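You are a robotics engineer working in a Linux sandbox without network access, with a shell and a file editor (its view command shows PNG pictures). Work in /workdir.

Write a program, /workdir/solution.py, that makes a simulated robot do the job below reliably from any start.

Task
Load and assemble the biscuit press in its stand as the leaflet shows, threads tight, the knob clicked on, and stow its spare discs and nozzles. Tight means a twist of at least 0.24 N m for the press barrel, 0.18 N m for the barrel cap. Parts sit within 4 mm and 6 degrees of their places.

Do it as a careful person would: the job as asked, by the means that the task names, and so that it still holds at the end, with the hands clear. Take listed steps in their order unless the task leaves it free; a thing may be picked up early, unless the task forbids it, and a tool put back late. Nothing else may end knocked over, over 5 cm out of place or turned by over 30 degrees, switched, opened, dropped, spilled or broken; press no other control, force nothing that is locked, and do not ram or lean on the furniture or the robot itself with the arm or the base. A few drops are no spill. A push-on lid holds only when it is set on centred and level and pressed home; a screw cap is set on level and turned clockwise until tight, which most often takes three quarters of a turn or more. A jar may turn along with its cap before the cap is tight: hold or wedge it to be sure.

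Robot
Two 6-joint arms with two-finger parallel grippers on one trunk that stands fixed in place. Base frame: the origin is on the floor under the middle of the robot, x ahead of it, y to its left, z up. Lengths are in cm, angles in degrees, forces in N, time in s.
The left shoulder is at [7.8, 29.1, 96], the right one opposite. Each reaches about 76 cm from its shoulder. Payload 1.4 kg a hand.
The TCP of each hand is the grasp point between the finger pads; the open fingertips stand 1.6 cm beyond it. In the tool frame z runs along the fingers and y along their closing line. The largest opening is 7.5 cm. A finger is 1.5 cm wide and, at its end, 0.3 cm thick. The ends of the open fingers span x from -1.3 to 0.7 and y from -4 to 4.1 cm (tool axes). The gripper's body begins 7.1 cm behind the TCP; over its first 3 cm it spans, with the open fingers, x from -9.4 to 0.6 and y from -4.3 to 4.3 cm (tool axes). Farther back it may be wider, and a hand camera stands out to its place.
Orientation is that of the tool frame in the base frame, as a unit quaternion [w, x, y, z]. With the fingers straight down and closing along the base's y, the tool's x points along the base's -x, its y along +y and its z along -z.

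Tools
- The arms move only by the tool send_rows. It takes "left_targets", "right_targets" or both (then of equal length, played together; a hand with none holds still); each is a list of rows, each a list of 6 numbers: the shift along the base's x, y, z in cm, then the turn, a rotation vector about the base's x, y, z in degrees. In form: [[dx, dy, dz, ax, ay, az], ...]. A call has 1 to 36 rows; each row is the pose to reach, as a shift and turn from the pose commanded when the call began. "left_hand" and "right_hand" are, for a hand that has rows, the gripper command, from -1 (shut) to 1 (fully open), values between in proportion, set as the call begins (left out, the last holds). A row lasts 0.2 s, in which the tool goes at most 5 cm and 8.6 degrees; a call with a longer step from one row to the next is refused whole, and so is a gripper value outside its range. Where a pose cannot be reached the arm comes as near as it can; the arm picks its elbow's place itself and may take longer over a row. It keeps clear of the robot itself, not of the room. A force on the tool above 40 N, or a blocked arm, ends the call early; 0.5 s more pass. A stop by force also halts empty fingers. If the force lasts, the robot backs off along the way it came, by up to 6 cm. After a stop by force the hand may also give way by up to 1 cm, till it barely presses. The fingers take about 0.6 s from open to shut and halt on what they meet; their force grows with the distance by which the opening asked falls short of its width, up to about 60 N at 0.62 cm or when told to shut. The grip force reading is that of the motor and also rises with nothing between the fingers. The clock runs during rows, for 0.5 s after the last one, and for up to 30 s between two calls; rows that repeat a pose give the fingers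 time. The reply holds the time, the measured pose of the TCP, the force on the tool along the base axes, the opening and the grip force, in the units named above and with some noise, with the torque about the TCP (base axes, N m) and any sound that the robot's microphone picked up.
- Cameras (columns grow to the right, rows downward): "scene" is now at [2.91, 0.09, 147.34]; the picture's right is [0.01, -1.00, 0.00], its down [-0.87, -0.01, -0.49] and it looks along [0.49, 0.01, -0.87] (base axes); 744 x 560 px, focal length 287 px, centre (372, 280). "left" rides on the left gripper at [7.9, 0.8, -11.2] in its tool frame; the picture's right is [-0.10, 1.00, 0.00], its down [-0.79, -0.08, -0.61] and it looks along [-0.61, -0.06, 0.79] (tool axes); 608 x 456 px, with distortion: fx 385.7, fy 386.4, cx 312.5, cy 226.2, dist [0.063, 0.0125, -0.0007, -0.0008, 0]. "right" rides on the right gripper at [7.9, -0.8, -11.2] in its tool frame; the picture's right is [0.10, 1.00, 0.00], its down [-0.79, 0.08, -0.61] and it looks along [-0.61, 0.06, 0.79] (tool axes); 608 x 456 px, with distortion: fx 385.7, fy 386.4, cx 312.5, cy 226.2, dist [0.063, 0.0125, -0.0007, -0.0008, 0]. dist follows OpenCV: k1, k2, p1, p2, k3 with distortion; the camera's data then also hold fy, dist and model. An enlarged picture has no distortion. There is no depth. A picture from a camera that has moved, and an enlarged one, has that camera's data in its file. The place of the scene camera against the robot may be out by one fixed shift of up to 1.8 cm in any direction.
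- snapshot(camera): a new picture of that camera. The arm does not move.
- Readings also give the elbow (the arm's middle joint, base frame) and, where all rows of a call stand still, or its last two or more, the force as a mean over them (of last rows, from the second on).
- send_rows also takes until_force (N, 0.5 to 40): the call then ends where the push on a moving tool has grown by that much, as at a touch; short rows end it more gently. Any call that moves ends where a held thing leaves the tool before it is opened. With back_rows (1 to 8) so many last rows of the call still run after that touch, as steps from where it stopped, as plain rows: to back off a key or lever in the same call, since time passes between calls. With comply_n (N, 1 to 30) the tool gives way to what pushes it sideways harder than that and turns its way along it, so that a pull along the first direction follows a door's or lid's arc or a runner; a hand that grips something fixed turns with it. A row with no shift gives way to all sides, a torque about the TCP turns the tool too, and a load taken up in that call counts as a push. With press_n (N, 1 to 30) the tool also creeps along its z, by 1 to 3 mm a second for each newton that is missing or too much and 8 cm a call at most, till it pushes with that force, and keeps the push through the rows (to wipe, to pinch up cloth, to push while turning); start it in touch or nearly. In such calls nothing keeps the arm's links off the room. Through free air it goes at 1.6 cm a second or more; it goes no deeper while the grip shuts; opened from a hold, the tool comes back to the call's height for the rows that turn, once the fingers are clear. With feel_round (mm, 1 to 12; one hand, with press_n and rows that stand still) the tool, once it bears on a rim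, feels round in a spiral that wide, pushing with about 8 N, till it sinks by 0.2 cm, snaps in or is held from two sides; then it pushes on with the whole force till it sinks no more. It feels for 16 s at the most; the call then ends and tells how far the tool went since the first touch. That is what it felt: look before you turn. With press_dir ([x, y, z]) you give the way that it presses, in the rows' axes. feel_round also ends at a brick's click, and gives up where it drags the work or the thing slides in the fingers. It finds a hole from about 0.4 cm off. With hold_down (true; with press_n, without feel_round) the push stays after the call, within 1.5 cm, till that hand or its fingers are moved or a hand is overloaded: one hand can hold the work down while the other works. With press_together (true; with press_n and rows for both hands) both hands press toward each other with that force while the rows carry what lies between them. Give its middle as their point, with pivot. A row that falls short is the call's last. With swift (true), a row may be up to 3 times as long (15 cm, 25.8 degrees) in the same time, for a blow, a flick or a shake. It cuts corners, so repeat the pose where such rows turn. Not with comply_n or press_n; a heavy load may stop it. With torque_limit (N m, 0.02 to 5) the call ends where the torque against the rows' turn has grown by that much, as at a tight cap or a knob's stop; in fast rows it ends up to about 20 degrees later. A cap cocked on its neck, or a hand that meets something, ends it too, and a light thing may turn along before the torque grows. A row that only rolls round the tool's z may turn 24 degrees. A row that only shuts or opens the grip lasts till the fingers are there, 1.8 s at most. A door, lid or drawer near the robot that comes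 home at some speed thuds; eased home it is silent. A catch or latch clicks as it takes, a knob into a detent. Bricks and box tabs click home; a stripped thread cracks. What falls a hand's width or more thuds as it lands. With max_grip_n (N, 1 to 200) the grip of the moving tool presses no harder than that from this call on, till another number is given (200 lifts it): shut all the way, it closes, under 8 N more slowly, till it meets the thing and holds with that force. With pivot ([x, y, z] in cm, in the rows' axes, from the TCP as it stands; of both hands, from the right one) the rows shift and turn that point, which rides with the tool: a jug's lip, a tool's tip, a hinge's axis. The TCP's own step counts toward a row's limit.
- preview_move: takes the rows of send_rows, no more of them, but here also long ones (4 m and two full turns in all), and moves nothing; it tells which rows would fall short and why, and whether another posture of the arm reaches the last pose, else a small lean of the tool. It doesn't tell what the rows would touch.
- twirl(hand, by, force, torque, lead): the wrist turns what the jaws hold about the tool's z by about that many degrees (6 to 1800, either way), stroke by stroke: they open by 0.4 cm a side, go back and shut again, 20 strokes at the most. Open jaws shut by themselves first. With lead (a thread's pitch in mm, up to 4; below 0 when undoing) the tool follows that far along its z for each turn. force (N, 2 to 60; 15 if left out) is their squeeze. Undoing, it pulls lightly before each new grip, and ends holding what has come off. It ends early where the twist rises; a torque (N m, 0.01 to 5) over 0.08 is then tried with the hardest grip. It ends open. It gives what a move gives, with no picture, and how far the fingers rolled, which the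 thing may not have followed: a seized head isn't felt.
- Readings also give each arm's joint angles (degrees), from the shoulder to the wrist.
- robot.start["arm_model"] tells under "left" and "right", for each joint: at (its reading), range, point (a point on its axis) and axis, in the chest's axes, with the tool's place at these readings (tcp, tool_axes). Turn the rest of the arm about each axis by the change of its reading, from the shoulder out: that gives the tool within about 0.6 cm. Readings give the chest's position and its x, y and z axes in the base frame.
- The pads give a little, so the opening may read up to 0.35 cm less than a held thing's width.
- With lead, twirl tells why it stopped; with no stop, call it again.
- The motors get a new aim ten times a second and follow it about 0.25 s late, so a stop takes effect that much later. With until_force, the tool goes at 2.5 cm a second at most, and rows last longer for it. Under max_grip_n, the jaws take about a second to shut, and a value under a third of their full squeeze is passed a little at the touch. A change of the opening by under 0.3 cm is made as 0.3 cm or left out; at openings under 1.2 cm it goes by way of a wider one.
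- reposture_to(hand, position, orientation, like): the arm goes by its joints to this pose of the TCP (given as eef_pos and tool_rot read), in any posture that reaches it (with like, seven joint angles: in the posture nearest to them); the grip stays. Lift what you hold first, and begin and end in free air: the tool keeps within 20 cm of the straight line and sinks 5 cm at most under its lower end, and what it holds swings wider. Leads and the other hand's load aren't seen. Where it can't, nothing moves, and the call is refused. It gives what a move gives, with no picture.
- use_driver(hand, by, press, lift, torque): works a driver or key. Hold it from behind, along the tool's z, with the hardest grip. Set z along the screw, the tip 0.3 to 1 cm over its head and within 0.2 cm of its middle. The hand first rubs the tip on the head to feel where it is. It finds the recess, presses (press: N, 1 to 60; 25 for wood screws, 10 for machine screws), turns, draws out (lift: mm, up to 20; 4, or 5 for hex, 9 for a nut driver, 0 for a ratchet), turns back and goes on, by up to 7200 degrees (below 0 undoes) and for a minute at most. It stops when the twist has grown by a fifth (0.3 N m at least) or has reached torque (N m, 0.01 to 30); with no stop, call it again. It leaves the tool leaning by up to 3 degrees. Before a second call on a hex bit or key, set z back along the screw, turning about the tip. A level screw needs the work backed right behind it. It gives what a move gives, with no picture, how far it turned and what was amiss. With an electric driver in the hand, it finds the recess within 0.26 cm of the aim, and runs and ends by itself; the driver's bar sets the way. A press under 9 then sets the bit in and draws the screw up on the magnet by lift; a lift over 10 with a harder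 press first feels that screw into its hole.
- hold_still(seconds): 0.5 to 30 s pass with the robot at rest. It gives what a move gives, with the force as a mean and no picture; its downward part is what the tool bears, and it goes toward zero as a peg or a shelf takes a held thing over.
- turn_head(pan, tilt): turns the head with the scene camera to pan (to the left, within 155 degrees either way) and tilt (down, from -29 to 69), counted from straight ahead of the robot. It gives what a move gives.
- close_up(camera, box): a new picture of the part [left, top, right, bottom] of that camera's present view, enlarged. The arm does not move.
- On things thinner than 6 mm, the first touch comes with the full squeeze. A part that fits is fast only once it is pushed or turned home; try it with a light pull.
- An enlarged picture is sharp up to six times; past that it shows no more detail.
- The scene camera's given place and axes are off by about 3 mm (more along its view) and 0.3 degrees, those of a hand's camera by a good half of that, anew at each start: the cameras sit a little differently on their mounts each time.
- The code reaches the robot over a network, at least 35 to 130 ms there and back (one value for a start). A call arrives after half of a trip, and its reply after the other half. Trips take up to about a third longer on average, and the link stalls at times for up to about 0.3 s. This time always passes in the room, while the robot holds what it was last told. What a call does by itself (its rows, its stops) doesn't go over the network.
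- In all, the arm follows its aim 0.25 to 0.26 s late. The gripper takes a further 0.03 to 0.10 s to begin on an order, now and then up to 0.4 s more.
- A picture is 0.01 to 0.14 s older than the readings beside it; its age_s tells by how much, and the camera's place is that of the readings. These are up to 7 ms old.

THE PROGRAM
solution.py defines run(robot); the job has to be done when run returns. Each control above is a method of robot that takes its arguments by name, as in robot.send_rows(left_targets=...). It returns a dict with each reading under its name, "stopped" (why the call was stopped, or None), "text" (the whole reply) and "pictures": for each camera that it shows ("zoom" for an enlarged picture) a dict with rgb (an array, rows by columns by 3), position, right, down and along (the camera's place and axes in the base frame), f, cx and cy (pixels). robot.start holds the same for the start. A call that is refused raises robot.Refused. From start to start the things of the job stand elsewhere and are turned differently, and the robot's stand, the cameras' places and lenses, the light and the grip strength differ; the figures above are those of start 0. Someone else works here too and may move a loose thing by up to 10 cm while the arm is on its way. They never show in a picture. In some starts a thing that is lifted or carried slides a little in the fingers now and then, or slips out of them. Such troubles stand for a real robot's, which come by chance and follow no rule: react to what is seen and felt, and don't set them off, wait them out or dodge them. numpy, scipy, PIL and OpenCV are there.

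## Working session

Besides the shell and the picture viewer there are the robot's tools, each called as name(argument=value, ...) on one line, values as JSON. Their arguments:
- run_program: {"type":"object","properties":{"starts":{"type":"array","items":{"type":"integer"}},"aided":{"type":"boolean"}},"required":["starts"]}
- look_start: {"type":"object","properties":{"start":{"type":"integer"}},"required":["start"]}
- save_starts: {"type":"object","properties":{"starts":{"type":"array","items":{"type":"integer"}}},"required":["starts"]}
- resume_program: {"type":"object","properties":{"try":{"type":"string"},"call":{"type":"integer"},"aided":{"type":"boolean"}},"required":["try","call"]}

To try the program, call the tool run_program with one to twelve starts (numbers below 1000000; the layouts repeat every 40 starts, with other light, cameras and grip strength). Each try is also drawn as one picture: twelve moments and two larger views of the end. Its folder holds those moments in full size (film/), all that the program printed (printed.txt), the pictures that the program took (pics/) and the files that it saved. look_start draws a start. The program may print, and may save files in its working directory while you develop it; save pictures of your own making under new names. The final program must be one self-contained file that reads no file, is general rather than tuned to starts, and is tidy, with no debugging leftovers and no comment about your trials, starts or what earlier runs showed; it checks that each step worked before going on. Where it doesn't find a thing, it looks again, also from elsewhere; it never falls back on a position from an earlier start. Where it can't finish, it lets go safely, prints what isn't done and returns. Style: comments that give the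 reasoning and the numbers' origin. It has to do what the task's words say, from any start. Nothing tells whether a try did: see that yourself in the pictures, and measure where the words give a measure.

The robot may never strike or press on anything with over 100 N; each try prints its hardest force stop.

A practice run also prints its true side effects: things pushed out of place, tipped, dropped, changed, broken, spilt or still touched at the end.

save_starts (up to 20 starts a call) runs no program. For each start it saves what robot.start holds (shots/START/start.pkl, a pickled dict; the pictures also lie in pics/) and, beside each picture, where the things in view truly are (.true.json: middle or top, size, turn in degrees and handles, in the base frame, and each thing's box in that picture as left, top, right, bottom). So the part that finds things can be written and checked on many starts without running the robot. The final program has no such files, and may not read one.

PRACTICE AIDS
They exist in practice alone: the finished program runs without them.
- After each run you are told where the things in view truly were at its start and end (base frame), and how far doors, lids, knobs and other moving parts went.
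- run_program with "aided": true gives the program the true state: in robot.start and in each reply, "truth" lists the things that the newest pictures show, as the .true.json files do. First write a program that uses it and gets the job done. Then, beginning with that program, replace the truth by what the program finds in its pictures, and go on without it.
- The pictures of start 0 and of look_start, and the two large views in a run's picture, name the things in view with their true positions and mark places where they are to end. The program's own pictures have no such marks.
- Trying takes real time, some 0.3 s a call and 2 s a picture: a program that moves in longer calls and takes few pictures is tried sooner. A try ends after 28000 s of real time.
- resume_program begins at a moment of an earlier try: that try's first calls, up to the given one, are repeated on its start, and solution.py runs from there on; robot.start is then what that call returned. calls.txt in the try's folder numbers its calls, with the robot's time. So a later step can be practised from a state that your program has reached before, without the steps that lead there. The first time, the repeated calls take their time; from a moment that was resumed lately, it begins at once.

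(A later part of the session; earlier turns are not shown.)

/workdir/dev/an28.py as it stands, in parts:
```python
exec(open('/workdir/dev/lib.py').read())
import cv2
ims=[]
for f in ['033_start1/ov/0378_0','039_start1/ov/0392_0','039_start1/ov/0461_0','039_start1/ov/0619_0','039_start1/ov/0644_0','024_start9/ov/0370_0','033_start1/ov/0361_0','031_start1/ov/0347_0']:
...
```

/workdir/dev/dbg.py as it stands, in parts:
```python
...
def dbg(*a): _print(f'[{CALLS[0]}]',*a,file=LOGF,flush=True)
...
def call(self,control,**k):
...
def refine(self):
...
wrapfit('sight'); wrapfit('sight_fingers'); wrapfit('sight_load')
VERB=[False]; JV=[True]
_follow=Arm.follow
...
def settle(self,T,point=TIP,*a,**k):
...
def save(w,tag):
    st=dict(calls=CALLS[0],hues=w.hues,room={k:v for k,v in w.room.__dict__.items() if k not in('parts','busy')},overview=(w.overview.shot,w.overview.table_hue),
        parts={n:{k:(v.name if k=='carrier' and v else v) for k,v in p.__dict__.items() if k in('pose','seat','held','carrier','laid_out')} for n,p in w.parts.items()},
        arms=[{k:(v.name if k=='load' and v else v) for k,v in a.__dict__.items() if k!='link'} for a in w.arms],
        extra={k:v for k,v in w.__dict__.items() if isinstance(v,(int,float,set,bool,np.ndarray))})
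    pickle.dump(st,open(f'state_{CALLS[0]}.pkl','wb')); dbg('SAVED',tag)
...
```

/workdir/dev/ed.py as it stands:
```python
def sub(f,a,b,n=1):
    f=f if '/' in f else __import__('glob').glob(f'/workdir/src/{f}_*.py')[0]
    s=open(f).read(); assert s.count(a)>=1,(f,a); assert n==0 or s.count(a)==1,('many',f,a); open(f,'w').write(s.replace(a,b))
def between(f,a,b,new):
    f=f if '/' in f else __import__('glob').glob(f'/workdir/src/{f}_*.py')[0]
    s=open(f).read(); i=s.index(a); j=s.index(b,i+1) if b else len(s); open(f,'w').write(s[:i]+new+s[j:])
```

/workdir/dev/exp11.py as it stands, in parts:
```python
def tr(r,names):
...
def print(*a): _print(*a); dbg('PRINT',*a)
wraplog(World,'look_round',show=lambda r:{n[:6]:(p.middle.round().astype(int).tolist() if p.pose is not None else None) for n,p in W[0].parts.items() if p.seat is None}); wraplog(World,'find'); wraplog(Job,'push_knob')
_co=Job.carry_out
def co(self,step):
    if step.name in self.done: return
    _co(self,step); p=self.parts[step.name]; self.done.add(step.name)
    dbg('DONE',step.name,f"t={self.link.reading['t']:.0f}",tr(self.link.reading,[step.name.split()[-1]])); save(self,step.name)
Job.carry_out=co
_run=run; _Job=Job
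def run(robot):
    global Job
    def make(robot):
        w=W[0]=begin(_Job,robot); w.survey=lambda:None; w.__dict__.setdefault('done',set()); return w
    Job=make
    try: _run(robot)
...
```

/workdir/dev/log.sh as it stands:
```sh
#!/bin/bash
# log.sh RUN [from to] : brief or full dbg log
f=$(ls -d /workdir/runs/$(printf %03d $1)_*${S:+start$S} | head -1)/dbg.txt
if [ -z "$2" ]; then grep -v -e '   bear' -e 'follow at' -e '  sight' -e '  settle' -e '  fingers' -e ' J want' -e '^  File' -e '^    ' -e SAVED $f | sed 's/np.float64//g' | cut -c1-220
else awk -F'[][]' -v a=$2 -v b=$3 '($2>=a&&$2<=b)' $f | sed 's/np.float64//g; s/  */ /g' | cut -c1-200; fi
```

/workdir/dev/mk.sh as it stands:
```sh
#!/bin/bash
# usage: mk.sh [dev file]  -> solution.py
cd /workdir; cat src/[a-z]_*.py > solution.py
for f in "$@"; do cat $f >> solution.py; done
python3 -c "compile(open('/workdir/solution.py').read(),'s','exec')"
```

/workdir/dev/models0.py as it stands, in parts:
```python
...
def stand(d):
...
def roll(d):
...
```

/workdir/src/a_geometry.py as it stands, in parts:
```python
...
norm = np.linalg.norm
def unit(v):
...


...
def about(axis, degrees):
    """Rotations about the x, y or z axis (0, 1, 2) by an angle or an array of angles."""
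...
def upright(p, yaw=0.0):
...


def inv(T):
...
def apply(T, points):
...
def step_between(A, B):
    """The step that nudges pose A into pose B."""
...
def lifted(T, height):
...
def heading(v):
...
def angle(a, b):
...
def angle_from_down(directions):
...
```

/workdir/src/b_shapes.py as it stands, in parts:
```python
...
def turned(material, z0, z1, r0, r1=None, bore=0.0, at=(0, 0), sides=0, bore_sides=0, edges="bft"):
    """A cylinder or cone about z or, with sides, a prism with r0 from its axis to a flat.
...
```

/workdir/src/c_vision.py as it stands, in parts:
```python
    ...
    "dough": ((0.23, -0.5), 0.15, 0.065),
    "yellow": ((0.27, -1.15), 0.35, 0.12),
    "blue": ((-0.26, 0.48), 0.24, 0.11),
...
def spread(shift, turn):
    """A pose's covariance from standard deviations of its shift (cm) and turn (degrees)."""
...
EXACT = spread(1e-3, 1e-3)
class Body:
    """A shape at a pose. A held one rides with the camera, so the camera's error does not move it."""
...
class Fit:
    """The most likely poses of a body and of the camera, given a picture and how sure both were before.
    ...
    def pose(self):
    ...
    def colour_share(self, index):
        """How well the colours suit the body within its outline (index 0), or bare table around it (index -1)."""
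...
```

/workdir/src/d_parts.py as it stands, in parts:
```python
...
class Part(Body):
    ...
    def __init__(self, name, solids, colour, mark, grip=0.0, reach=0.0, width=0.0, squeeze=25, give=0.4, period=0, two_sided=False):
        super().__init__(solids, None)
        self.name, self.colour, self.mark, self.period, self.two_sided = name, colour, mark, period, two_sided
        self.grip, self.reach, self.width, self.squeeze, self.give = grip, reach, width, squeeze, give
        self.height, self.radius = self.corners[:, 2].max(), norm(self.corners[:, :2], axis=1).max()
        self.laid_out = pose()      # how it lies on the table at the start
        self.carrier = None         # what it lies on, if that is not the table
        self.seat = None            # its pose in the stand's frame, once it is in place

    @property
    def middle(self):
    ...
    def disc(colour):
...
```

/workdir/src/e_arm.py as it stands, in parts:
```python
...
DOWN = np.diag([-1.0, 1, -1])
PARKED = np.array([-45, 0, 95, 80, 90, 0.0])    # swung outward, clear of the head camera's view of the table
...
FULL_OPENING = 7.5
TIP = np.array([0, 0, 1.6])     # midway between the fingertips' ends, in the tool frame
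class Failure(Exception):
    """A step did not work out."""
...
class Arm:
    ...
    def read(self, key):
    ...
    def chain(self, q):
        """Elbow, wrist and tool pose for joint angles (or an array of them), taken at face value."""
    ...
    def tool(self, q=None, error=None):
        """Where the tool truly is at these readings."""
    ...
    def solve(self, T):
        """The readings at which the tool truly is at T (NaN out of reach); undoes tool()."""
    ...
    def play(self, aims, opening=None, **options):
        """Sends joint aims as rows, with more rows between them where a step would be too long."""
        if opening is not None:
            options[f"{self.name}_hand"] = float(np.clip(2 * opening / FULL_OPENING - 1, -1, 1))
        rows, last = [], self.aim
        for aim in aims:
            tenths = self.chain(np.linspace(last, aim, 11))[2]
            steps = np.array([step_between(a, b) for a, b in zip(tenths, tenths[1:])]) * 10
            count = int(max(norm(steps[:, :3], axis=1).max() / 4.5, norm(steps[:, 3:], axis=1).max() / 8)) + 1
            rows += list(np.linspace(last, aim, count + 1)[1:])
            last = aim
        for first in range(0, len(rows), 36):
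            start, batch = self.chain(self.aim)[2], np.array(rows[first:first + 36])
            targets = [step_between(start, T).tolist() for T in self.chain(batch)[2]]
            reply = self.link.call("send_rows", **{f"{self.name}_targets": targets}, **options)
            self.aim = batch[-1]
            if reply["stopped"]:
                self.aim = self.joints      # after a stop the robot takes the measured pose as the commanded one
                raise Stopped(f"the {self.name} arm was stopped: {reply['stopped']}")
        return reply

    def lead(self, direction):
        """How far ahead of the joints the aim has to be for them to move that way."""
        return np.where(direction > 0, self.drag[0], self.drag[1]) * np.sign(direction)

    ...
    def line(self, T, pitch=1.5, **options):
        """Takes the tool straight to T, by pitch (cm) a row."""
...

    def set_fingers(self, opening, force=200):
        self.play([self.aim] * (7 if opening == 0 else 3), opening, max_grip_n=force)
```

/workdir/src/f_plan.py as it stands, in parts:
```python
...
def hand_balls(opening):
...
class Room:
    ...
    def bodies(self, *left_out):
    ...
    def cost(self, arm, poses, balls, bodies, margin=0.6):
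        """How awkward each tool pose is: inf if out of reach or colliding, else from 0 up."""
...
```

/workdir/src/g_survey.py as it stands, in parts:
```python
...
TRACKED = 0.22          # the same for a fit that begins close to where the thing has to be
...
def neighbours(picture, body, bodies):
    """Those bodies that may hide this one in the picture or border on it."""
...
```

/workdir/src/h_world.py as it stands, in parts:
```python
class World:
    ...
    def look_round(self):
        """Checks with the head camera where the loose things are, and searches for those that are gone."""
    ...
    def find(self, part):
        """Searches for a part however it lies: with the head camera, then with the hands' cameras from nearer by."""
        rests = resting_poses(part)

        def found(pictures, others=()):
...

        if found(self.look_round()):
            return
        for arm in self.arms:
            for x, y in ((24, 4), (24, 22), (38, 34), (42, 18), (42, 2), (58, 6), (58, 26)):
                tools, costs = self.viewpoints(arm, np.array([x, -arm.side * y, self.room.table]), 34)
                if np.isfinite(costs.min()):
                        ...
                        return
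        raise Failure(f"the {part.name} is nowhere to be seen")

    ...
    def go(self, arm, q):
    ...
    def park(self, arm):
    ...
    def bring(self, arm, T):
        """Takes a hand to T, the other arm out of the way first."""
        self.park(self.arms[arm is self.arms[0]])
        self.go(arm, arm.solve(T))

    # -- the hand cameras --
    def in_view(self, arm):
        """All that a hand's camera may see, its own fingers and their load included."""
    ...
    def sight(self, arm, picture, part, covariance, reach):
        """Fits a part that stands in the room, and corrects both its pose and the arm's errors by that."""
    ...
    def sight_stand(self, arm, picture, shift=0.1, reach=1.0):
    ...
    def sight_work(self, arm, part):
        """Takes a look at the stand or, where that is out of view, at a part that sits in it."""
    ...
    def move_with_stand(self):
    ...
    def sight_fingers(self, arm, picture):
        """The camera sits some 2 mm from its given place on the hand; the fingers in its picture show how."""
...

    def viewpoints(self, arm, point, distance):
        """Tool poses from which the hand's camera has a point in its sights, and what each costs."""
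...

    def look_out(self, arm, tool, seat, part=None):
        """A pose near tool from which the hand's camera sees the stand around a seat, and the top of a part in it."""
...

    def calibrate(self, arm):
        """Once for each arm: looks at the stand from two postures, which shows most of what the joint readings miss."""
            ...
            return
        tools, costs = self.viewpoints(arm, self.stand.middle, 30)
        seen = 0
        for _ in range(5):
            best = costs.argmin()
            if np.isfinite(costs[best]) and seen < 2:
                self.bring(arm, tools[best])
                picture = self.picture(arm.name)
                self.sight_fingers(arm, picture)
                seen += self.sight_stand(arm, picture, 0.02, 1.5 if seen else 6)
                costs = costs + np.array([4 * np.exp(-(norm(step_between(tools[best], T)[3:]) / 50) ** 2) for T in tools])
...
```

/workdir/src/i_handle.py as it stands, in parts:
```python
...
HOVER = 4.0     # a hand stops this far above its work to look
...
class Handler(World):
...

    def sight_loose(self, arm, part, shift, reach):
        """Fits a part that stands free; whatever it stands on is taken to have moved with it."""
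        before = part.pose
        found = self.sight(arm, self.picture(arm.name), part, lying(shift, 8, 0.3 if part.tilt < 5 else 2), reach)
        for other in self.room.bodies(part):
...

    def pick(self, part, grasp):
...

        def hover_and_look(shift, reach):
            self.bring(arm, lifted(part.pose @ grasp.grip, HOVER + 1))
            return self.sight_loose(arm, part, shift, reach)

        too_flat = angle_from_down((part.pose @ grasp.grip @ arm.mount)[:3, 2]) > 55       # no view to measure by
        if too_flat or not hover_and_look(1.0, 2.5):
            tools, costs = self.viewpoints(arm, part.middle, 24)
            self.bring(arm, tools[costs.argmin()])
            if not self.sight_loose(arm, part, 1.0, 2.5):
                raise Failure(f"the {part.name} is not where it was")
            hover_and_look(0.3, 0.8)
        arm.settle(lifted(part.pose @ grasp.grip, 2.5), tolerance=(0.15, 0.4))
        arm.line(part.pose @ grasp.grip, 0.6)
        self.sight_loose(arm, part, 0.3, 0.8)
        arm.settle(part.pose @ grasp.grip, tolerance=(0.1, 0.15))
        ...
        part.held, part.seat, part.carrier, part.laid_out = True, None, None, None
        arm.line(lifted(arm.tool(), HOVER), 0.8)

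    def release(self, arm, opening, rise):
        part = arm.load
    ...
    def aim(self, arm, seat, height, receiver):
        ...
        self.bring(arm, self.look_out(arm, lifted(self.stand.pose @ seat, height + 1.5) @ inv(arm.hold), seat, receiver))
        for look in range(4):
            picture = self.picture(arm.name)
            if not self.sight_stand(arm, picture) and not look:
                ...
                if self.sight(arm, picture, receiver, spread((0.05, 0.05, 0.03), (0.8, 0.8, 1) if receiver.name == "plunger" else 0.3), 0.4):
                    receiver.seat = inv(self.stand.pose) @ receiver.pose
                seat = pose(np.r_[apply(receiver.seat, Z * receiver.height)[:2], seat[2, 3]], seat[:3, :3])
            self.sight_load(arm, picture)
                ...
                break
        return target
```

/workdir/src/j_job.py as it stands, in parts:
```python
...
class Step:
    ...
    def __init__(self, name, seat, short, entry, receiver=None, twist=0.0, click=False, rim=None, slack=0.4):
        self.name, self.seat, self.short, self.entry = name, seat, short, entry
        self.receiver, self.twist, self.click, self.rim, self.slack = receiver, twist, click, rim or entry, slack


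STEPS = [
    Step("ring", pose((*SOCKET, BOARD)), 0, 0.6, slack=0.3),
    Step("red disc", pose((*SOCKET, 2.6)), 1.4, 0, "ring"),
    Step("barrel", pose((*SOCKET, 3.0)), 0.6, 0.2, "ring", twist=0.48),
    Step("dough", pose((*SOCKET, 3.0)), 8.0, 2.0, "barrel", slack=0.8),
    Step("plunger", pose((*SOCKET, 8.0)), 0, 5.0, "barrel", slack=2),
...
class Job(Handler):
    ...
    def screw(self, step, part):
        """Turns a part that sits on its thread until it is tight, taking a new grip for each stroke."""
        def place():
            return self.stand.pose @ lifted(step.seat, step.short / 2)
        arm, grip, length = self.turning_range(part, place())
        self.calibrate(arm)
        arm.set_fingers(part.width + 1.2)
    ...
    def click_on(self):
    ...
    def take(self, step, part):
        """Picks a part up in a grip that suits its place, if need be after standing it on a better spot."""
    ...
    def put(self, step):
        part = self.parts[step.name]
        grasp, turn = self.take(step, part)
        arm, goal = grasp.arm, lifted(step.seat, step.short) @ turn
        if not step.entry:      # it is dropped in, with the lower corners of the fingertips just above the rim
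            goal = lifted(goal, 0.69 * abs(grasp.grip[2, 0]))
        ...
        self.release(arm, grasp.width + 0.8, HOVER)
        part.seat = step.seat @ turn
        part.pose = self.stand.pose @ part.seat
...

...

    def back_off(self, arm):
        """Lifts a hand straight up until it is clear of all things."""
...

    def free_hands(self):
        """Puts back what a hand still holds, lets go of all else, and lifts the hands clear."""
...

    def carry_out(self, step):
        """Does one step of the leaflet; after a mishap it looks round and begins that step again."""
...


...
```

```bash
cd /workdir
cat > /tmp/e1.py <<'EOF'
exec(open('/workdir/dev/ed.py').read())
sub('c','''    "yellow": ((0.27''','''    "veiled": ((0.195, -0.33), 0.14, 0.035),        # dough, bare or behind the barrel's wall
    "yellow": ((0.27''')
sub('e','''                self.aim = self.joints      # after a stop the robot takes the measured pose as the commanded one
''','''                self.reset_aim()
''')
sub('e','''    def lead(self, direction):''','''    def reset_aim(self):
        """Rows count from the commanded pose, which a stop leaves a little uncertain; this commands a known one."""
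        self.aim = self.joints
        T = self.chain(self.aim)[2]
        with suppress(Failure):
            self.link.call("reposture_to", hand=self.name, position=T[:3, 3].tolist(), like=self.read("joint angles").tolist(),
                           orientation=np.roll(Rotation.from_matrix(T[:3, :3]).as_quat(), 1).tolist())

    def lead(self, direction):''')
sub('a','import cv2\n','from contextlib import suppress\n\nimport cv2\n')
sub('e','''            else:
                break

    def set_fingers''','''            else:
                return
        if norm(goal - apply(self.tool(), point)) > 0.8:
            self.reset_aim()
            raise Failure(f"the {self.name} hand does not get where it should")

    def set_fingers''')
between('h','    def viewpoints(self','    def look_out(self','''    def views(self, arm, point, distance, count):
        """Takes the hand's camera to so many viewpoints in turn, each from another side, and yields their pictures of a point."""
        R = (about(2, np.arange(0, 360, 15))[:, None] @ about(1, np.array([-30, -15, 0, 15, 30])) @ DOWN).reshape(-1, 3, 3)
        sights = arm.mount[:3, 3] + distance * unit(np.array([-0.45, 0, 0.9]))      # between the fingers, ahead of their tips
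        tools = pose(point - R @ sights, R)
        steep = angle_from_down(R @ unit(sights - arm.mount[:3, 3]))
        costs = self.room.cost(arm, tools, hand_balls(FULL_OPENING), self.room.bodies(), 5) * 3 + ((steep - 25) / 20) ** 2
        for _ in range(count if np.isfinite(costs.min()) else 0):
            best = tools[costs.argmin()]
            costs += [4 * np.exp(-(norm(step_between(best, T)[3:]) / 50) ** 2) for T in tools]
            self.bring(arm, best)
            yield self.picture(arm.name)

''')
between('h','        tools, costs = self.viewpoints(arm, self.stand.middle, 30)',None,'''        seen = 0
        for picture in self.views(arm, self.stand.middle, 30, 5):
            self.sight_fingers(arm, picture)
            seen += self.sight_stand(arm, picture, 0.02, 1.5 if seen else 6)
            if seen == 2:
                break
        arm.calibrated = seen > 0
''')
between('h','''                tools, costs = self.viewpoints(arm, np.array([x,''','''        raise Failure(f"the {part.name} is nowhere''','''                for picture in self.views(arm, np.array([x, -arm.side * y, self.room.table]), 34, 1):
                    picture.pose = arm.tool() @ arm.mount
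                    if found([picture], self.in_view(arm)[-1:]):
                        return
''')
between('i','        def hover_and_look(shift','        arm.settle(lifted(part.pose @ grasp.grip, 2.5)','''        def hover_and_look(shift, reach):
            self.bring(arm, lifted(part.pose @ grasp.grip, HOVER + 1))
            return self.sight_loose(arm, self.picture(arm.name), part, shift, reach)

        too_flat = angle_from_down((part.pose @ grasp.grip @ arm.mount)[:3, 2]) > 55       # no view to measure by
        if too_flat or not hover_and_look(1.0, 2.5):
            if not any(self.sight_loose(arm, picture, part, 1.0, 2.5) for picture in self.views(arm, part.middle, 24, 2)):
                raise Failure(f"the {part.name} is not where it was")
            hover_and_look(0.3, 0.8)
''')
sub('i','def sight_loose(self, arm, part, shift, reach):','def sight_loose(self, arm, picture, part, shift, reach):')
sub('i','found = self.sight(arm, self.picture(arm.name), part, lying','found = self.sight(arm, picture, part, lying')
sub('i','        self.sight_loose(arm, part, 0.3, 0.8)','        self.sight_loose(arm, self.picture(arm.name), part, 0.3, 0.8)')
sub('i','''        for look in range(4):
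            picture = self.picture(arm.name)''','''        received = receiver is None
        for look in range(4):
            picture = self.picture(arm.name)''')
sub('i','''                    receiver.seat = inv(self.stand.pose) @ receiver.pose
''','''                    receiver.seat, received = inv(self.stand.pose) @ receiver.pose, True
''')
sub('i','''                break
        return target''','''                break
        if not received:
            raise Failure(f"the {receiver.name} is not seen in its place")
        return target''')
sub('j','''        arm.line(lifted(arm.tool(), HOVER), 0.8)
        self.check(arm, step, part)
''','''        arm.line(lifted(arm.tool(), HOVER), 0.8)
        self.check(arm, part, step.seat)
''')
between('j','''        part.seat = step.seat @ turn''','    def back_off','''        self.check(arm, part, lifted(step.seat, step.short * bool(step.twist or step.click)) @ turn)

    def sight_seated(self, arm, picture, part):
        """Fits a part in its seat and returns its pose, or None if it is not seen there."""
        expected = part.pose
        others = [body for body in neighbours(picture, part, self.in_view(arm)) if body is not self.parts["barrel"]]
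        if part.name == "dough":        # the barrel's wall blurs its edges, but its colour shows through
            veiled = Fit(picture, Body([turned("veiled", 2.2, part.height, 1.6)], pose(part.middle - Z * part.height / 2)), EXACT, others)
            return expected if veiled.colour_share(0) > 0.65 else None
        if part.name == "red disc":     # it may hang with one edge on the ring's rim and the other in the ring's hole
            hanging = [pose(part.middle) @ upright((0, 0, 0), a) @ pose((0.2, 0, 0.5), about(1, -21)) @ pose(-0.2 * Z) for a in range(0, 360, 30)]
            fits = [Fit(picture, Body(part.solids, T), spread(0.1, 3), others).refine() for T in [expected] + hanging]
            best = max(fits, key=lambda fit: fit.score)
            return best.pose if best.score > TRACKED else None
        return part.pose if self.sight(arm, picture, part, spread(0.25, 1.5 if part.name == "plunger" else 5), 0.6) else None

    def check(self, arm, part, seat):
        """Makes sure that a part sits within 4 mm and 6 degrees of a seat; what one look doubts, two more decide."""
        part.seat, seen = seat, None
        self.move_with_stand()
        self.bring(arm, self.look_out(arm, arm.tool(), seat, part))
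        for picture in chain([self.picture(arm.name)], self.views(arm, part.middle, 24, 2)):
            if not self.sight_stand(arm, picture):
                continue
            expected, found = part.pose, self.sight_seated(arm, picture, part)
            self.move_with_stand()
            if found is not None:
                seen, off = found, inv(expected) @ found
                if norm(apply(off, Z * part.grip) - Z * part.grip) < 0.4 and angle(off[:3, 2], Z) < 6:
                    return
        part.seat, part.pose = None, seen
        raise Failure(f"the {part.name} is not seen in its place")

    def nudge(self, disc):
        """Pushes a disc that hangs on the ring's rim into the ring, by closing the fingers just above that rim."""
        ring = self.parts["ring"]
        R = about(2, heading(disc.pose[:3, 2]) + np.array([[90], [-90]])) @ about(1, np.arange(-30, 31, 10)) @ DOWN

        def tools(up):
            return pose(apply(ring.pose, Z * ring.height) + (up + 0.69 * np.abs(R[..., 2, :1])) * Z - R @ TIP, R).reshape(-1, 4, 4)
        costs = np.array([self.room.cost(arm, tools(0.1), hand_balls(6.4), self.room.bodies(disc, ring)) for arm in self.arms])
        side, k = np.unravel_index((costs + (angle_from_down(tools(0)[:, :3, 2]) / 22) ** 2).argmin(), costs.shape)
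        arm = self.arms[side]
        self.calibrate(arm)
        arm.set_fingers(6.4)
        self.bring(arm, tools(HOVER)[k])
        for up in (1.5, 0.1):
            self.sight_work(arm, ring)
            arm.settle(tools(up)[k], tolerance=(0.1, 0.1))
        arm.set_fingers(3.4, 10)
        arm.set_fingers(6.4, 10)
        arm.line(tools(HOVER)[k], 0.8)
        return arm

''')
sub('a','from contextlib import suppress\n','from contextlib import suppress\nfrom itertools import chain\n')
sub('j','''        part = self.parts[step.name]
        grasp, turn = self.take(step, part)''','''        part = self.parts[step.name]
        if part.name == "red disc" and norm(part.middle - self.parts["ring"].middle) < 1.5:
            return self.check(self.nudge(part), part, step.seat)
        grasp, turn = self.take(step, part)''')
sub('j','''        def place():
            return self.stand.pose @ lifted(step.seat, step.short / 2)
''','''        def place():
            return self.stand.pose @ lifted(step.seat, step.short / 2)
        part.seat = lifted(step.seat, step.short / 2)
''')
between('j','    def carry_out(self',None,'''    def recover(self, step):
        """After a mishap: frees the hands, and finds out anew where the parts of this step are."""
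        part, holder = self.parts[step.name], max(self.arms, key=lambda arm: norm(arm.joints - PARKED))
        over_seat = part.held and norm(((holder.tool() @ holder.hold) - self.stand.pose @ step.seat)[:2, 3]) < 4
        self.free_hands()
        self.look_round()
        for other in (self.parts.get(step.receiver), part):
            if other and (other.seat is not None or other is part and over_seat and part.pose is None):
                with suppress(Failure):
                    self.check(holder, other, lifted(step.seat, step.short * step.loose) if other.seat is None else other.seat)

    def carry_out(self, step):
        part = self.parts[step.name]
        if part.pose is None:
            self.find(part)
        if part.seat is None:
            self.put(step)
        if step.twist:
            self.screw(step, part)
        if step.click:
            self.click_on()
        part.done = True

    def to_do(self):
        return [step for step in STEPS if not self.parts[step.name].done]

    def work(self):
        """Does the leaflet's first open step, again and again, until none is left or one keeps going wrong."""
        mishaps, failed = Counter(), None
        while self.to_do():
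            try:
                if failed:
                    self.recover(failed)
                failed = None
                self.carry_out(self.to_do()[0])
            except Failure as failure:
                failed = failed or self.to_do()[0]
                mishaps[failed] += 1
                print(f"At the {failed.name}: {failure}.")
                if mishaps[failed] == 6:
                    return


def run(robot):
    job = Job(robot)
    for task in (job.survey, job.work):
        try:
            task()
        except Failure as failure:
            print(f"Stopped because {failure}.")
            break
    try:
        job.free_hands()
        for arm in job.arms:
            job.park(arm)
    except Failure as failure:
        print(f"The hands are not clear: {failure}.")
    print(f"Not done: {', '.join(step.name for step in job.to_do())}." if job.to_do() else "The press is assembled.")
''')
sub('j','lifted(step.seat, step.short * bool(step.twist or step.click)) @ turn','step.set_on @ turn')
sub('j','lifted(step.seat, step.short * step.loose) if','step.set_on if')
sub('j','''twist, click, rim or entry, slack
''','''twist, click, rim or entry, slack
        self.set_on = lifted(seat, short) if twist or click else seat       # where it rests before it is made fast
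''')
sub('j','        part.seat, part.pose = None, seen\n','        part.seat, part.pose, part.done = None, seen, False\n')
sub('d','''        self.seat = None            # its pose in the stand's frame, once it is in place
''','''        self.seat = None            # its pose in the stand's frame, once it is in place
        self.done = False           # whether its step of the leaflet is finished
''')
sub('a','from contextlib import suppress\n','from collections import Counter\nfrom contextlib import suppress\n')
sub('h','''        if found(self.look_round()):
            return''','''        if found(self.look_round()):
            return''')
sub('h','''        self.park(self.arms[arm is self.arms[0]])
        self.go(arm, arm.solve(T))''','''        self.park(self.arms[arm is self.arms[0]])
        if norm(step_between(arm.tool(), T)) > 0.1:
            self.go(arm, arm.solve(T))''')
D='/workdir/dev/exp11.py'
between(D,'_co=Job.carry_out','_run=run','''_co=Job.carry_out
def co(self,step):
    _co(self,step)
    dbg('DONE',step.name,f"t={self.link.reading['t']:.0f}",tr(self.link.reading,[step.name.split()[-1]])); save(self,step.name)
Job.carry_out=co
_ss=Job.sight_seated
def ss(self,arm,picture,part):
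    e=part.pose; del FITS[:]; r=_ss(self,arm,picture,part)
    if part.name in('dough','red disc'): cv2.imwrite(f'ov/{CALLS[0]:04d}.png',np.asarray(picture.shot['rgb'])[...,::-1])
    dbg('seated?',part.name,None if r is None else ((apply(r,Z*part.grip)-apply(e,Z*part.grip)),angle(e[:3,2],r[:3,2]).round(1)),np.array([f.score for f in FITS]) if FITS else ''); return r
Job.sight_seated=ss
''')
sub(D,"; w.__dict__.setdefault('done',set())","")
sub('/workdir/dev/dbg.py',"'carrier','laid_out')","'carrier','laid_out','done')")
sub('/workdir/dev/dbg.py',"JV=[True]","JV=[False]")
EOF
python3 /tmp/e1.py; grep -n viewpoints src/*; dev/mk.sh dev/dbg.py dev/exp11.py
```

```text
src/h_world.py:204:        """Takes the hand's camera to so many viewpoints in turn, each from another side, and yields their pictures of a point."""
```

run_program(starts=[4,5], aided=true)

```text
start 4: the program ran to its end; ended at 269 s after 142 calls; force stops 0; side effects: none; picture: runs/042_start4/film.png
truly, at the start (base frame, cm): press stand middle [50.5, 6.6, 74.9], turned -82.0 degrees; six-sided end ring middle [37.1, 24.0, 73.8], turned 4.0 degrees; pattern disc middle [49.0, -12.6, 75.4], turned -93.0 degrees; pattern disc middle [50.7, -20.0, 76.4], turned -93.0 degrees; pattern disc middle [46.3, -19.8, 76.4], turned -93.0 degrees; chilled dough roll middle [32.1, 11.0, 75.9], turned 88.0 degrees; plunger middle [31.0, 0.3, 77.6], turned 73.0 degrees; piping nozzle middle [37.7, 2.1, 74.9], turned -46.0 degrees; piping nozzle middle [39.0, -15.8, 74.9], turned 63.0 degrees; press barrel middle [57.5, 29.3, 75.3], turned 35.0 degrees; barrel cap middle [44.5, 35.0, 73.7], turned 112.0 degrees; plunger knob middle [54.3, 43.1, 74.4], turned -98.0 degrees; saucer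 middle [32.1, 11.0, 73.6], turned 88.0 degrees; drying block middle [48.8, -16.4, 74.4], turned -93.0 degrees; leaflet middle [68.4, 3.0, 86.3], turned -89.0 degrees; pineapple biscuit middle [32.4, 53.6, 74.5], turned -70.0 degrees
truly, at the end (base frame, cm): press stand middle [50.5, 6.6, 74.9], turned -82.0 degrees; six-sided end ring middle [49.8, 12.3, 76.0], turned 158.0 degrees; pattern disc middle [49.6, 12.3, 75.8], turned -43.0 degrees; pattern disc middle [50.7, -20.0, 76.4], turned -93.0 degrees; pattern disc middle [46.3, -19.8, 76.4], turned -93.0 degrees; chilled dough roll middle [32.1, 11.0, 75.9], turned 88.0 degrees; plunger middle [31.0, 0.3, 77.6], turned 73.0 degrees; piping nozzle middle [37.7, 2.1, 74.9], turned -46.0 degrees; piping nozzle middle [39.0, -15.8, 74.9], turned 63.0 degrees; press barrel middle [57.5, 29.3, 75.3], turned 35.0 degrees; barrel cap middle [44.5, 35.0, 73.7], turned 112.0 degrees; plunger knob middle [54.3, 43.1, 74.4], turned -98.0 degrees; pineapple biscuit middle [32.4, 53.6, 74.5], turned -70.0 degrees; pineapple biscuit middle [32.4, 59.5, 74.5], turned -110.0 degrees; pineapple biscuit middle [38.2, 53.6, 74.5], turned 170.0 degrees; biscuit sheet middle [35.3, 59.5, 73.4], turned -90.0 degrees
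At the barrel: no hand can take the barrel where it lies.
At the barrel: no hand can take the barrel where it lies.
At the barrel: no hand can take the barrel where it lies.
At the barrel: no hand can take the barrel where it lies.
At the barrel: no hand can take the barrel where it lies.
At the barrel: no hand can take the barrel where it lies.
Not done: barrel, dough, plunger, cap, knob, blue disc, yellow disc, first nozzle, second nozzle.

start 5: the program ran to its end; ended at 1517 s after 815 calls; force stops 0; side effects: none; picture: runs/042_start5/film.png
truly, at the start (base frame, cm): press stand middle [38.8, 4.3, 74.9], turned -105.0 degrees; six-sided end ring middle [25.8, 26.6, 73.8], turned -95.0 degrees; pattern disc middle [34.6, -15.8, 75.4], turned -103.0 degrees; pattern disc middle [35.0, -23.3, 76.4], turned -103.0 degrees; pattern disc middle [30.7, -22.4, 76.4], turned -103.0 degrees; chilled dough roll middle [25.6, 9.1, 75.9], turned 85.0 degrees; plunger middle [33.5, 39.2, 77.6], turned 111.0 degrees; piping nozzle middle [18.6, -18.5, 74.9], turned -35.0 degrees; piping nozzle middle [43.5, -22.4, 74.9], turned -3.0 degrees; press barrel middle [36.0, 27.4, 75.3], turned 130.0 degrees; barrel cap middle [48.3, 30.3, 73.7], turned -57.0 degrees; plunger knob middle [22.5, -2.6, 74.4], turned 54.0 degrees; saucer middle [25.6, 9.1, 73.6], turned 85.0 degrees; drying block middle [33.7, -19.5, 74.4], turned -103.0 degrees; leaflet middle [57.9, 4.0, 86.3], turned -90.0 degrees; pineapple biscuit middle [28.2, 53.6, 74.5], turned 170.0 degrees
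truly, at the end (base frame, cm): press stand middle [38.8, 4.3, 74.9], turned -105.0 degrees; six-sided end ring middle [40.4, 9.9, 76.0], turned -48.0 degrees; pattern disc middle [40.4, 9.8, 75.8], turned -148.0 degrees; pattern disc middle [36.0, 2.6, 77.4], turned -107.0 degrees; pattern disc middle [40.4, 1.4, 77.4], turned -100.0 degrees; chilled dough roll middle [40.5, 9.9, 78.5], turned -96.0 degrees; plunger middle [40.4, 9.9, 85.6], turned 111.0 degrees; piping nozzle middle [34.3, -3.1, 77.1], turned 109.0 degrees; piping nozzle middle [38.9, -4.5, 77.1], turned 112.0 degrees; press barrel middle [40.4, 9.9, 81.0], turned -33.0 degrees; barrel cap middle [40.4, 9.9, 85.8], turned 144.0 degrees; plunger knob middle [40.4, 9.9, 90.5], turned -157.0 degrees; pineapple biscuit middle [22.4, 53.6, 74.5], turned -70.0 degrees; pineapple biscuit middle [28.2, 53.6, 74.5], turned 170.0 degrees; pineapple biscuit middle [22.4, 59.5, 74.5], turned -110.0 degrees; pineapple biscuit middle [28.2, 59.5, 74.5], turned 130.0 degrees
At the red disc: the red disc is not seen in its place.
At the second nozzle: the right hand does not get where it should.
At the second nozzle: the right hand does not get where it should.
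At the second nozzle: the right hand does not get where it should.
The press is assembled.
```

```bash
cd /workdir; ls -d runs/04[2-9]*; for s in 4 5; do S=$s dev/log.sh 42 | grep -v -e stroke; done
```

```text
runs/042_start4
runs/042_start5
[8] {'stand': [50.4, 5.4, 75.6], 'drying block': [48.7, -17.6, 75.1], 'saucer': [32.0, 10.0, 74.3], 'ring': [37.0, 22.9, 74.5], 'cap': [44.5, 33.9, 74.5], 'barrel': [57.7, 28.7, 75.5], 'dough': [32.0, 10.0, 76.5], 'plung
[23] take ('left', (0.2), 'tilt', (0.0)) 0.7s
[50] lower 0.0691859025064332 0.1s
[53] seated? ring (array([ 0.05, -0.06,  0.12]), (0.9)) 
[53] DONE ring t=105 d ring[49.8, 12.3, 76.0]y158t0
[73] take ('right', (2.5), 'tilt', (30.0)) 0.7s
[81] lower -0.2913265928743414 0.0s
[87] seated? red disc (array([0., 0., 0.]), (0.4)) [0.7  0.21 0.18 0.21 0.2  0.24 0.36 0.43 0.52 0.46 0.38 0.32 0.21]
[87] DONE red disc t=165 n disc[49.6, 12.3, 75.8]y-43t0 n disc[50.7, -20.0, 76.4]y-93t93 n disc[46.3, -19.8, 76.4]y-93t93
[87] PRINT At the barrel: no hand can take the barrel where it lies.
[94] look_round {'stand': [50, 5, 76], 'drying': [49, -18, 75], 'saucer': [32, 10, 74], 'cap': [44, 34, 74], 'barrel': [57, 28, 75], 'dough': [32, 10, 77], 'plunge': None, 'knob': [54, 42, 75], 'blue d': [46, -21, 77], '
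[97] seated? ring (array([ 0.04,  0.02, -0.01]), (0.7)) 
[97] PRINT At the barrel: no hand can take the barrel where it lies.
[104] look_round {'stand': [50, 5, 76], 'drying': [49, -18, 75], 'saucer': [32, 10, 74], 'cap': [44, 34, 74], 'barrel': [57, 28, 75], 'dough': [32, 10, 77], 'plunge': None, 'knob': [54, 42, 75], 'blue d': [46, -21, 77], 
[107] seated? ring (array([ 0.06,  0.02, -0.02]), (0.7)) 
[107] PRINT At the barrel: no hand can take the barrel where it lies.
[114] look_round {'stand': [50, 5, 76], 'drying': [49, -18, 75], 'saucer': [32, 10, 74], 'cap': [44, 34, 74], 'barrel': [57, 28, 75], 'dough': [32, 10, 77], 'plunge': None, 'knob': [54, 42, 75], 'blue d': [46, -21, 77], 
[117] seated? ring (array([ 0.05,  0.02, -0.02]), (0.6)) 
[117] PRINT At the barrel: no hand can take the barrel where it lies.
[124] look_round {'stand': [50, 5, 76], 'drying': [49, -18, 75], 'saucer': [32, 10, 74], 'cap': [44, 34, 74], 'barrel': [58, 28, 75], 'dough': [32, 10, 77], 'plunge': None, 'knob': [54, 42, 75], 'blue d': [46, -21, 77], 
[127] seated? ring (array([ 0.05,  0.02, -0.01]), (0.6)) 
[127] PRINT At the barrel: no hand can take the barrel where it lies.
[134] look_round {'stand': [50, 5, 76], 'drying': [49, -18, 75], 'saucer': [32, 10, 74], 'cap': [45, 34, 74], 'barrel': [57, 28, 75], 'dough': [32, 10, 77], 'plunge': None, 'knob': [54, 42, 75], 'blue d': [46, -21, 77], 
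[137] seated? ring (array([ 0.06,  0.02, -0.02]), (0.7)) 
[137] PRINT At the barrel: no hand can take the barrel where it lies.
[140] PRINT Not done: barrel, dough, plunger, cap, knob, blue disc, yellow disc, first nozzle, second nozzle.
[140] TIMES {'send_rows': [89.0, 126.0], 'turn_head': [1.0, 1.0], 'snapshot': [26.0, 26.0], 'close_up': [24.0, 18.0]} cpu 43 wall 213
[8] {'stand': [37.4, 4.9, 74.9], 'drying block': [32.4, -18.8, 74.4], 'saucer': [24.2, 9.7, 73.6], 'ring': [24.3, 27.3, 73.8], 'cap': [46.9, 31.1, 73.7], 'barrel': [34.8, 28.2, 75.0], 'dough': [24.2, 9.7, 75.8], 'plunger
[22] take ('left', (1.1), 'tilt', (15.0)) 0.7s
[34] lower 0.1424264219401863 0.1s
[37] seated? ring (array([-0.04, -0.01,  0.09]), (1.0)) 
[37] DONE ring t=79 d ring[40.3, 9.8, 76.0]y-46t0
[54] take ('right', (0.3), 'tilt', (8.0)) 0.7s
[63] lower 0.04847824314468596 0.0s
[66] seated? red disc (array([0.08, 0.32, 0.5 ]), (16.5)) [0.5  0.51 0.74 0.66 0.7  0.71 0.29 0.29 0.29 0.27 0.15 0.26 0.42]
[68] seated? red disc (array([0.04, 0.27, 0.63]), (18.3)) [0.11 0.34 0.55 0.61 0.62 0.53 0.39 0.36 0.31 0.3  0.27 0.27 0.25]
[70] seated? red disc (array([0.06, 0.31, 0.49]), (17.1)) [0.59 0.52 0.66 0.71 0.72 0.73 0.64 0.68 0.53 0.28 0.21 0.24 0.43]
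[70] PRINT At the red disc: the red disc is not seen in its place.
[77] look_round {'stand': [37, 5, 75], 'drying': [32, -19, 74], 'saucer': [24, 10, 74], 'cap': [47, 31, 74], 'barrel': [39, 23, 75], 'dough': [24, 10, 76], 'plunge': [32, 40, 78], 'knob': [21, -2, 74], 'red di': [39, 11,
[80] seated? ring (array([-0.02,  0.  ,  0.06]), (0.8)) 
[98] seated? red disc (array([ 0.03, -0.13, -0.01]), (1.4)) [0.5  0.15 0.19 0.19 0.22 0.27 0.38 0.45 0.49 0.39 0.44 0.32 0.22]
[98] DONE red disc t=198 n disc[40.4, 9.7, 75.8]y-145t0 n disc[35.0, -23.3, 76.4]y-103t93 n disc[30.7, -22.4, 76.4]y-103t93
[124] lower 0.09110674545901531 0.1s
[136] take ('left', (0.0), 'tilt', (0.0)) 3.6s
[144] lower -0.021963210834115898 0.0s
[147] seated? barrel (array([-0.25,  0.05, -0.09]), (0.9)) 
[147] turning_range ('left', (0.00011459665254114654), 180.0) 0.1s
[155] TEXT send_rows stopped in row 15 (left hand): the torque grew by the amount asked; the commanded pose is now the measured one ["left joints allow a turn about the tool's z of: [160.0, -80.0]", 'stopped in row 15 (l
[188] TEXT send_rows stopped in row 14 (left hand): the torque grew by the amount asked; the commanded pose is now the measured one ["left joints allow a turn about the tool's z of: [170.0, -70.0]", 'stopped in row 14 (l
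[208] TEXT send_rows stopped in row 12 (left hand): the torque grew by the amount asked; the commanded pose is now the measured one ["left joints allow a turn about the tool's z of: [180.0, -60.0]", 'stopped in row 12 (l
[240] TEXT send_rows stopped in row 15 (left hand): the torque grew by the amount asked; the commanded pose is now the measured one ["left joints allow a turn about the tool's z of: [170.0, -70.0]", 'stopped in row 15 (l
[260] TEXT send_rows stopped in row 4 (left hand): the torque grew by the amount asked; the commanded pose is now the measured one ["left joints allow a turn about the tool's z of: [210.0, -20.0]", 'stopped in row 4 (lef
[267] seated? barrel (array([-0.15, -0.1 , -0.05]), (0.5)) 
[267] DONE barrel t=532 barrel[40.4, 9.9, 81.0]y-31t0 el cap[48.3, 30.3, 73.7]y-57t0
[278] take ('left', (0.0), 'tilt', (0.0)) 0.7s
[289] lower -0.11314419794578612 0.1s
[292] seated? dough None 
[294] seated? dough (array([0., 0., 0.]), (0.0)) 
[294] DONE dough t=587 h roll[40.4, 9.7, 78.5]y-97t0
[304] take ('left', (0.2), 'tilt', (8.0)) 0.4s
[330] lower -0.012695839237267137 0.1s
[333] seated? plunger (array([-0.03, -0.02, -0.12]), (0.4)) 
[333] DONE plunger t=659 lunger[40.4, 9.8, 85.6]y104t0 r knob[22.5, -2.6, 74.4]y54t0
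[343] take ('left', (0.4), 'tilt', (0.0)) 0.4s
[369] lower 0.3427850662491778 0.2s
[372] seated? cap (array([0.03, 0.07, 0.03]), (0.7)) 
[372] turning_range ('left', (0.00011459665254114654), 180.0) 0.1s
[382] TEXT send_rows stopped in row 12 (left hand): the torque grew by the amount asked; the commanded pose is now the measured one ["left joints allow a turn about the tool's z of: [170.0, -70.0]", 'stopped in row 12 (l
[407] TEXT send_rows stopped in row 4 (left hand): the torque grew by the amount asked; the commanded pose is now the measured one ["left joints allow a turn about the tool's z of: [210.0, -30.0]", 'stopped in row 4 (lef
[441] TEXT send_rows stopped in row 11 (left hand): the torque grew by the amount asked; the commanded pose is now the measured one ["left joints allow a turn about the tool's z of: [180.0, -60.0]", 'stopped in row 11 (l
[463] TEXT send_rows stopped in row 4 (left hand): the torque grew by the amount asked; the commanded pose is now the measured one ["left joints allow a turn about the tool's z of: [210.0, -30.0]", 'stopped in row 4 (lef
[489] TEXT send_rows stopped in row 13 (left hand): the torque grew by the amount asked; the commanded pose is now the measured one ["left joints allow a turn about the tool's z of: [180.0, -60.0]", 'stopped in row 13 (l
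[524] seated? cap (array([-0.08, -0.06,  0.09]), (0.8)) 
[524] DONE cap t=1020 el cap[40.4, 9.9, 85.8]y144t0
[533] take ('left', (0.1), 'tilt', (8.0)) 0.5s
[554] lower 0.04636163153358552 0.1s
[557] seated? knob (array([-0.1 , -0.01, -0.18]), (4.4)) 
[576] lower 0.2506119158226454 0.0s
[589] lower 0.2069497200199777 0.0s
[593] TEXT send_rows None ["right joints allow a turn about the tool's z of: [10.0, -150.0]", 'heard: snap']
[594] push_knob True 0.3s
[600] DONE knob t=1160 r knob[40.4, 9.9, 90.5]y-157t0
[610] take ('right', (0.0), 'tilt', (30.0)) 0.3s
[629] lower 0.028498837605539507 0.1s
[632] seated? blue disc (array([-0.07,  0.11,  0.03]), (5.2)) 
[632] DONE blue disc t=1217 n disc[40.4, 9.8, 75.8]y-148t0 n disc[35.0, -23.3, 76.4]y-103t93 n disc[40.4, 1.4, 77.4]y-100t95
[646] take ('right', (0.0), 'tilt', (30.0)) 0.3s
[657] lower 0.011894656450252228 0.1s
[660] seated? yellow disc (array([ 0.04, -0.18,  0.23]), (2.9)) 
[660] DONE yellow disc t=1264 n disc[40.4, 9.8, 75.8]y-148t0 n disc[36.0, 2.6, 77.4]y-107t87 n disc[40.4, 1.4, 77.4]y-100t95
[673] take ('right', (0.4), 'tilt', (0.0)) 0.4s
[683] lower -0.0005864386583311898 0.0s
[686] seated? first nozzle (array([-0.  , -0.05,  0.17]), (1.4)) 
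[686] DONE first nozzle t=1311 nozzle[18.6, -18.5, 74.9]y-35t0 nozzle[38.9, -4.5, 77.1]y112t0
[705] PRINT At the second nozzle: the right hand does not get where it should.
[716] look_round {'stand': [37, 5, 75], 'drying': [32, -19, 74], 'saucer': [24, 9, 74], 'second': [17, -18, 75]} 0.7s
[732] PRINT At the second nozzle: the right hand does not get where it should.
[743] look_round {'stand': [37, 5, 75], 'drying': [32, -19, 74], 'saucer': [24, 9, 74], 'second': [17, -18, 75]} 0.7s
[758] PRINT At the second nozzle: the right hand does not get where it should.
[769] look_round {'stand': [37, 5, 75], 'drying': [32, -19, 74], 'saucer': [24, 9, 74], 'second': [17, -18, 75]} 0.7s
[785] take ('right', (4.4), 'tilt', (30.0)) 0.3s
[806] lower -0.03984505037244901 0.1s
[809] seated? second nozzle (array([ 0.02, -0.02, -0.26]), (0.3)) 
[809] DONE second nozzle t=1506 nozzle[34.3, -3.1, 77.1]y109t0 nozzle[38.9, -4.5, 77.1]y112t0
[813] PRINT The press is assembled.
[813] TIMES {'send_rows': [679.0, 1023.0], 'turn_head': [1.0, 1.0], 'snapshot': [100.0, 80.0], 'close_up': [20.0, 14.0], 'reposture_to': [13.0, 10.0]} cpu 54 wall 1184
```

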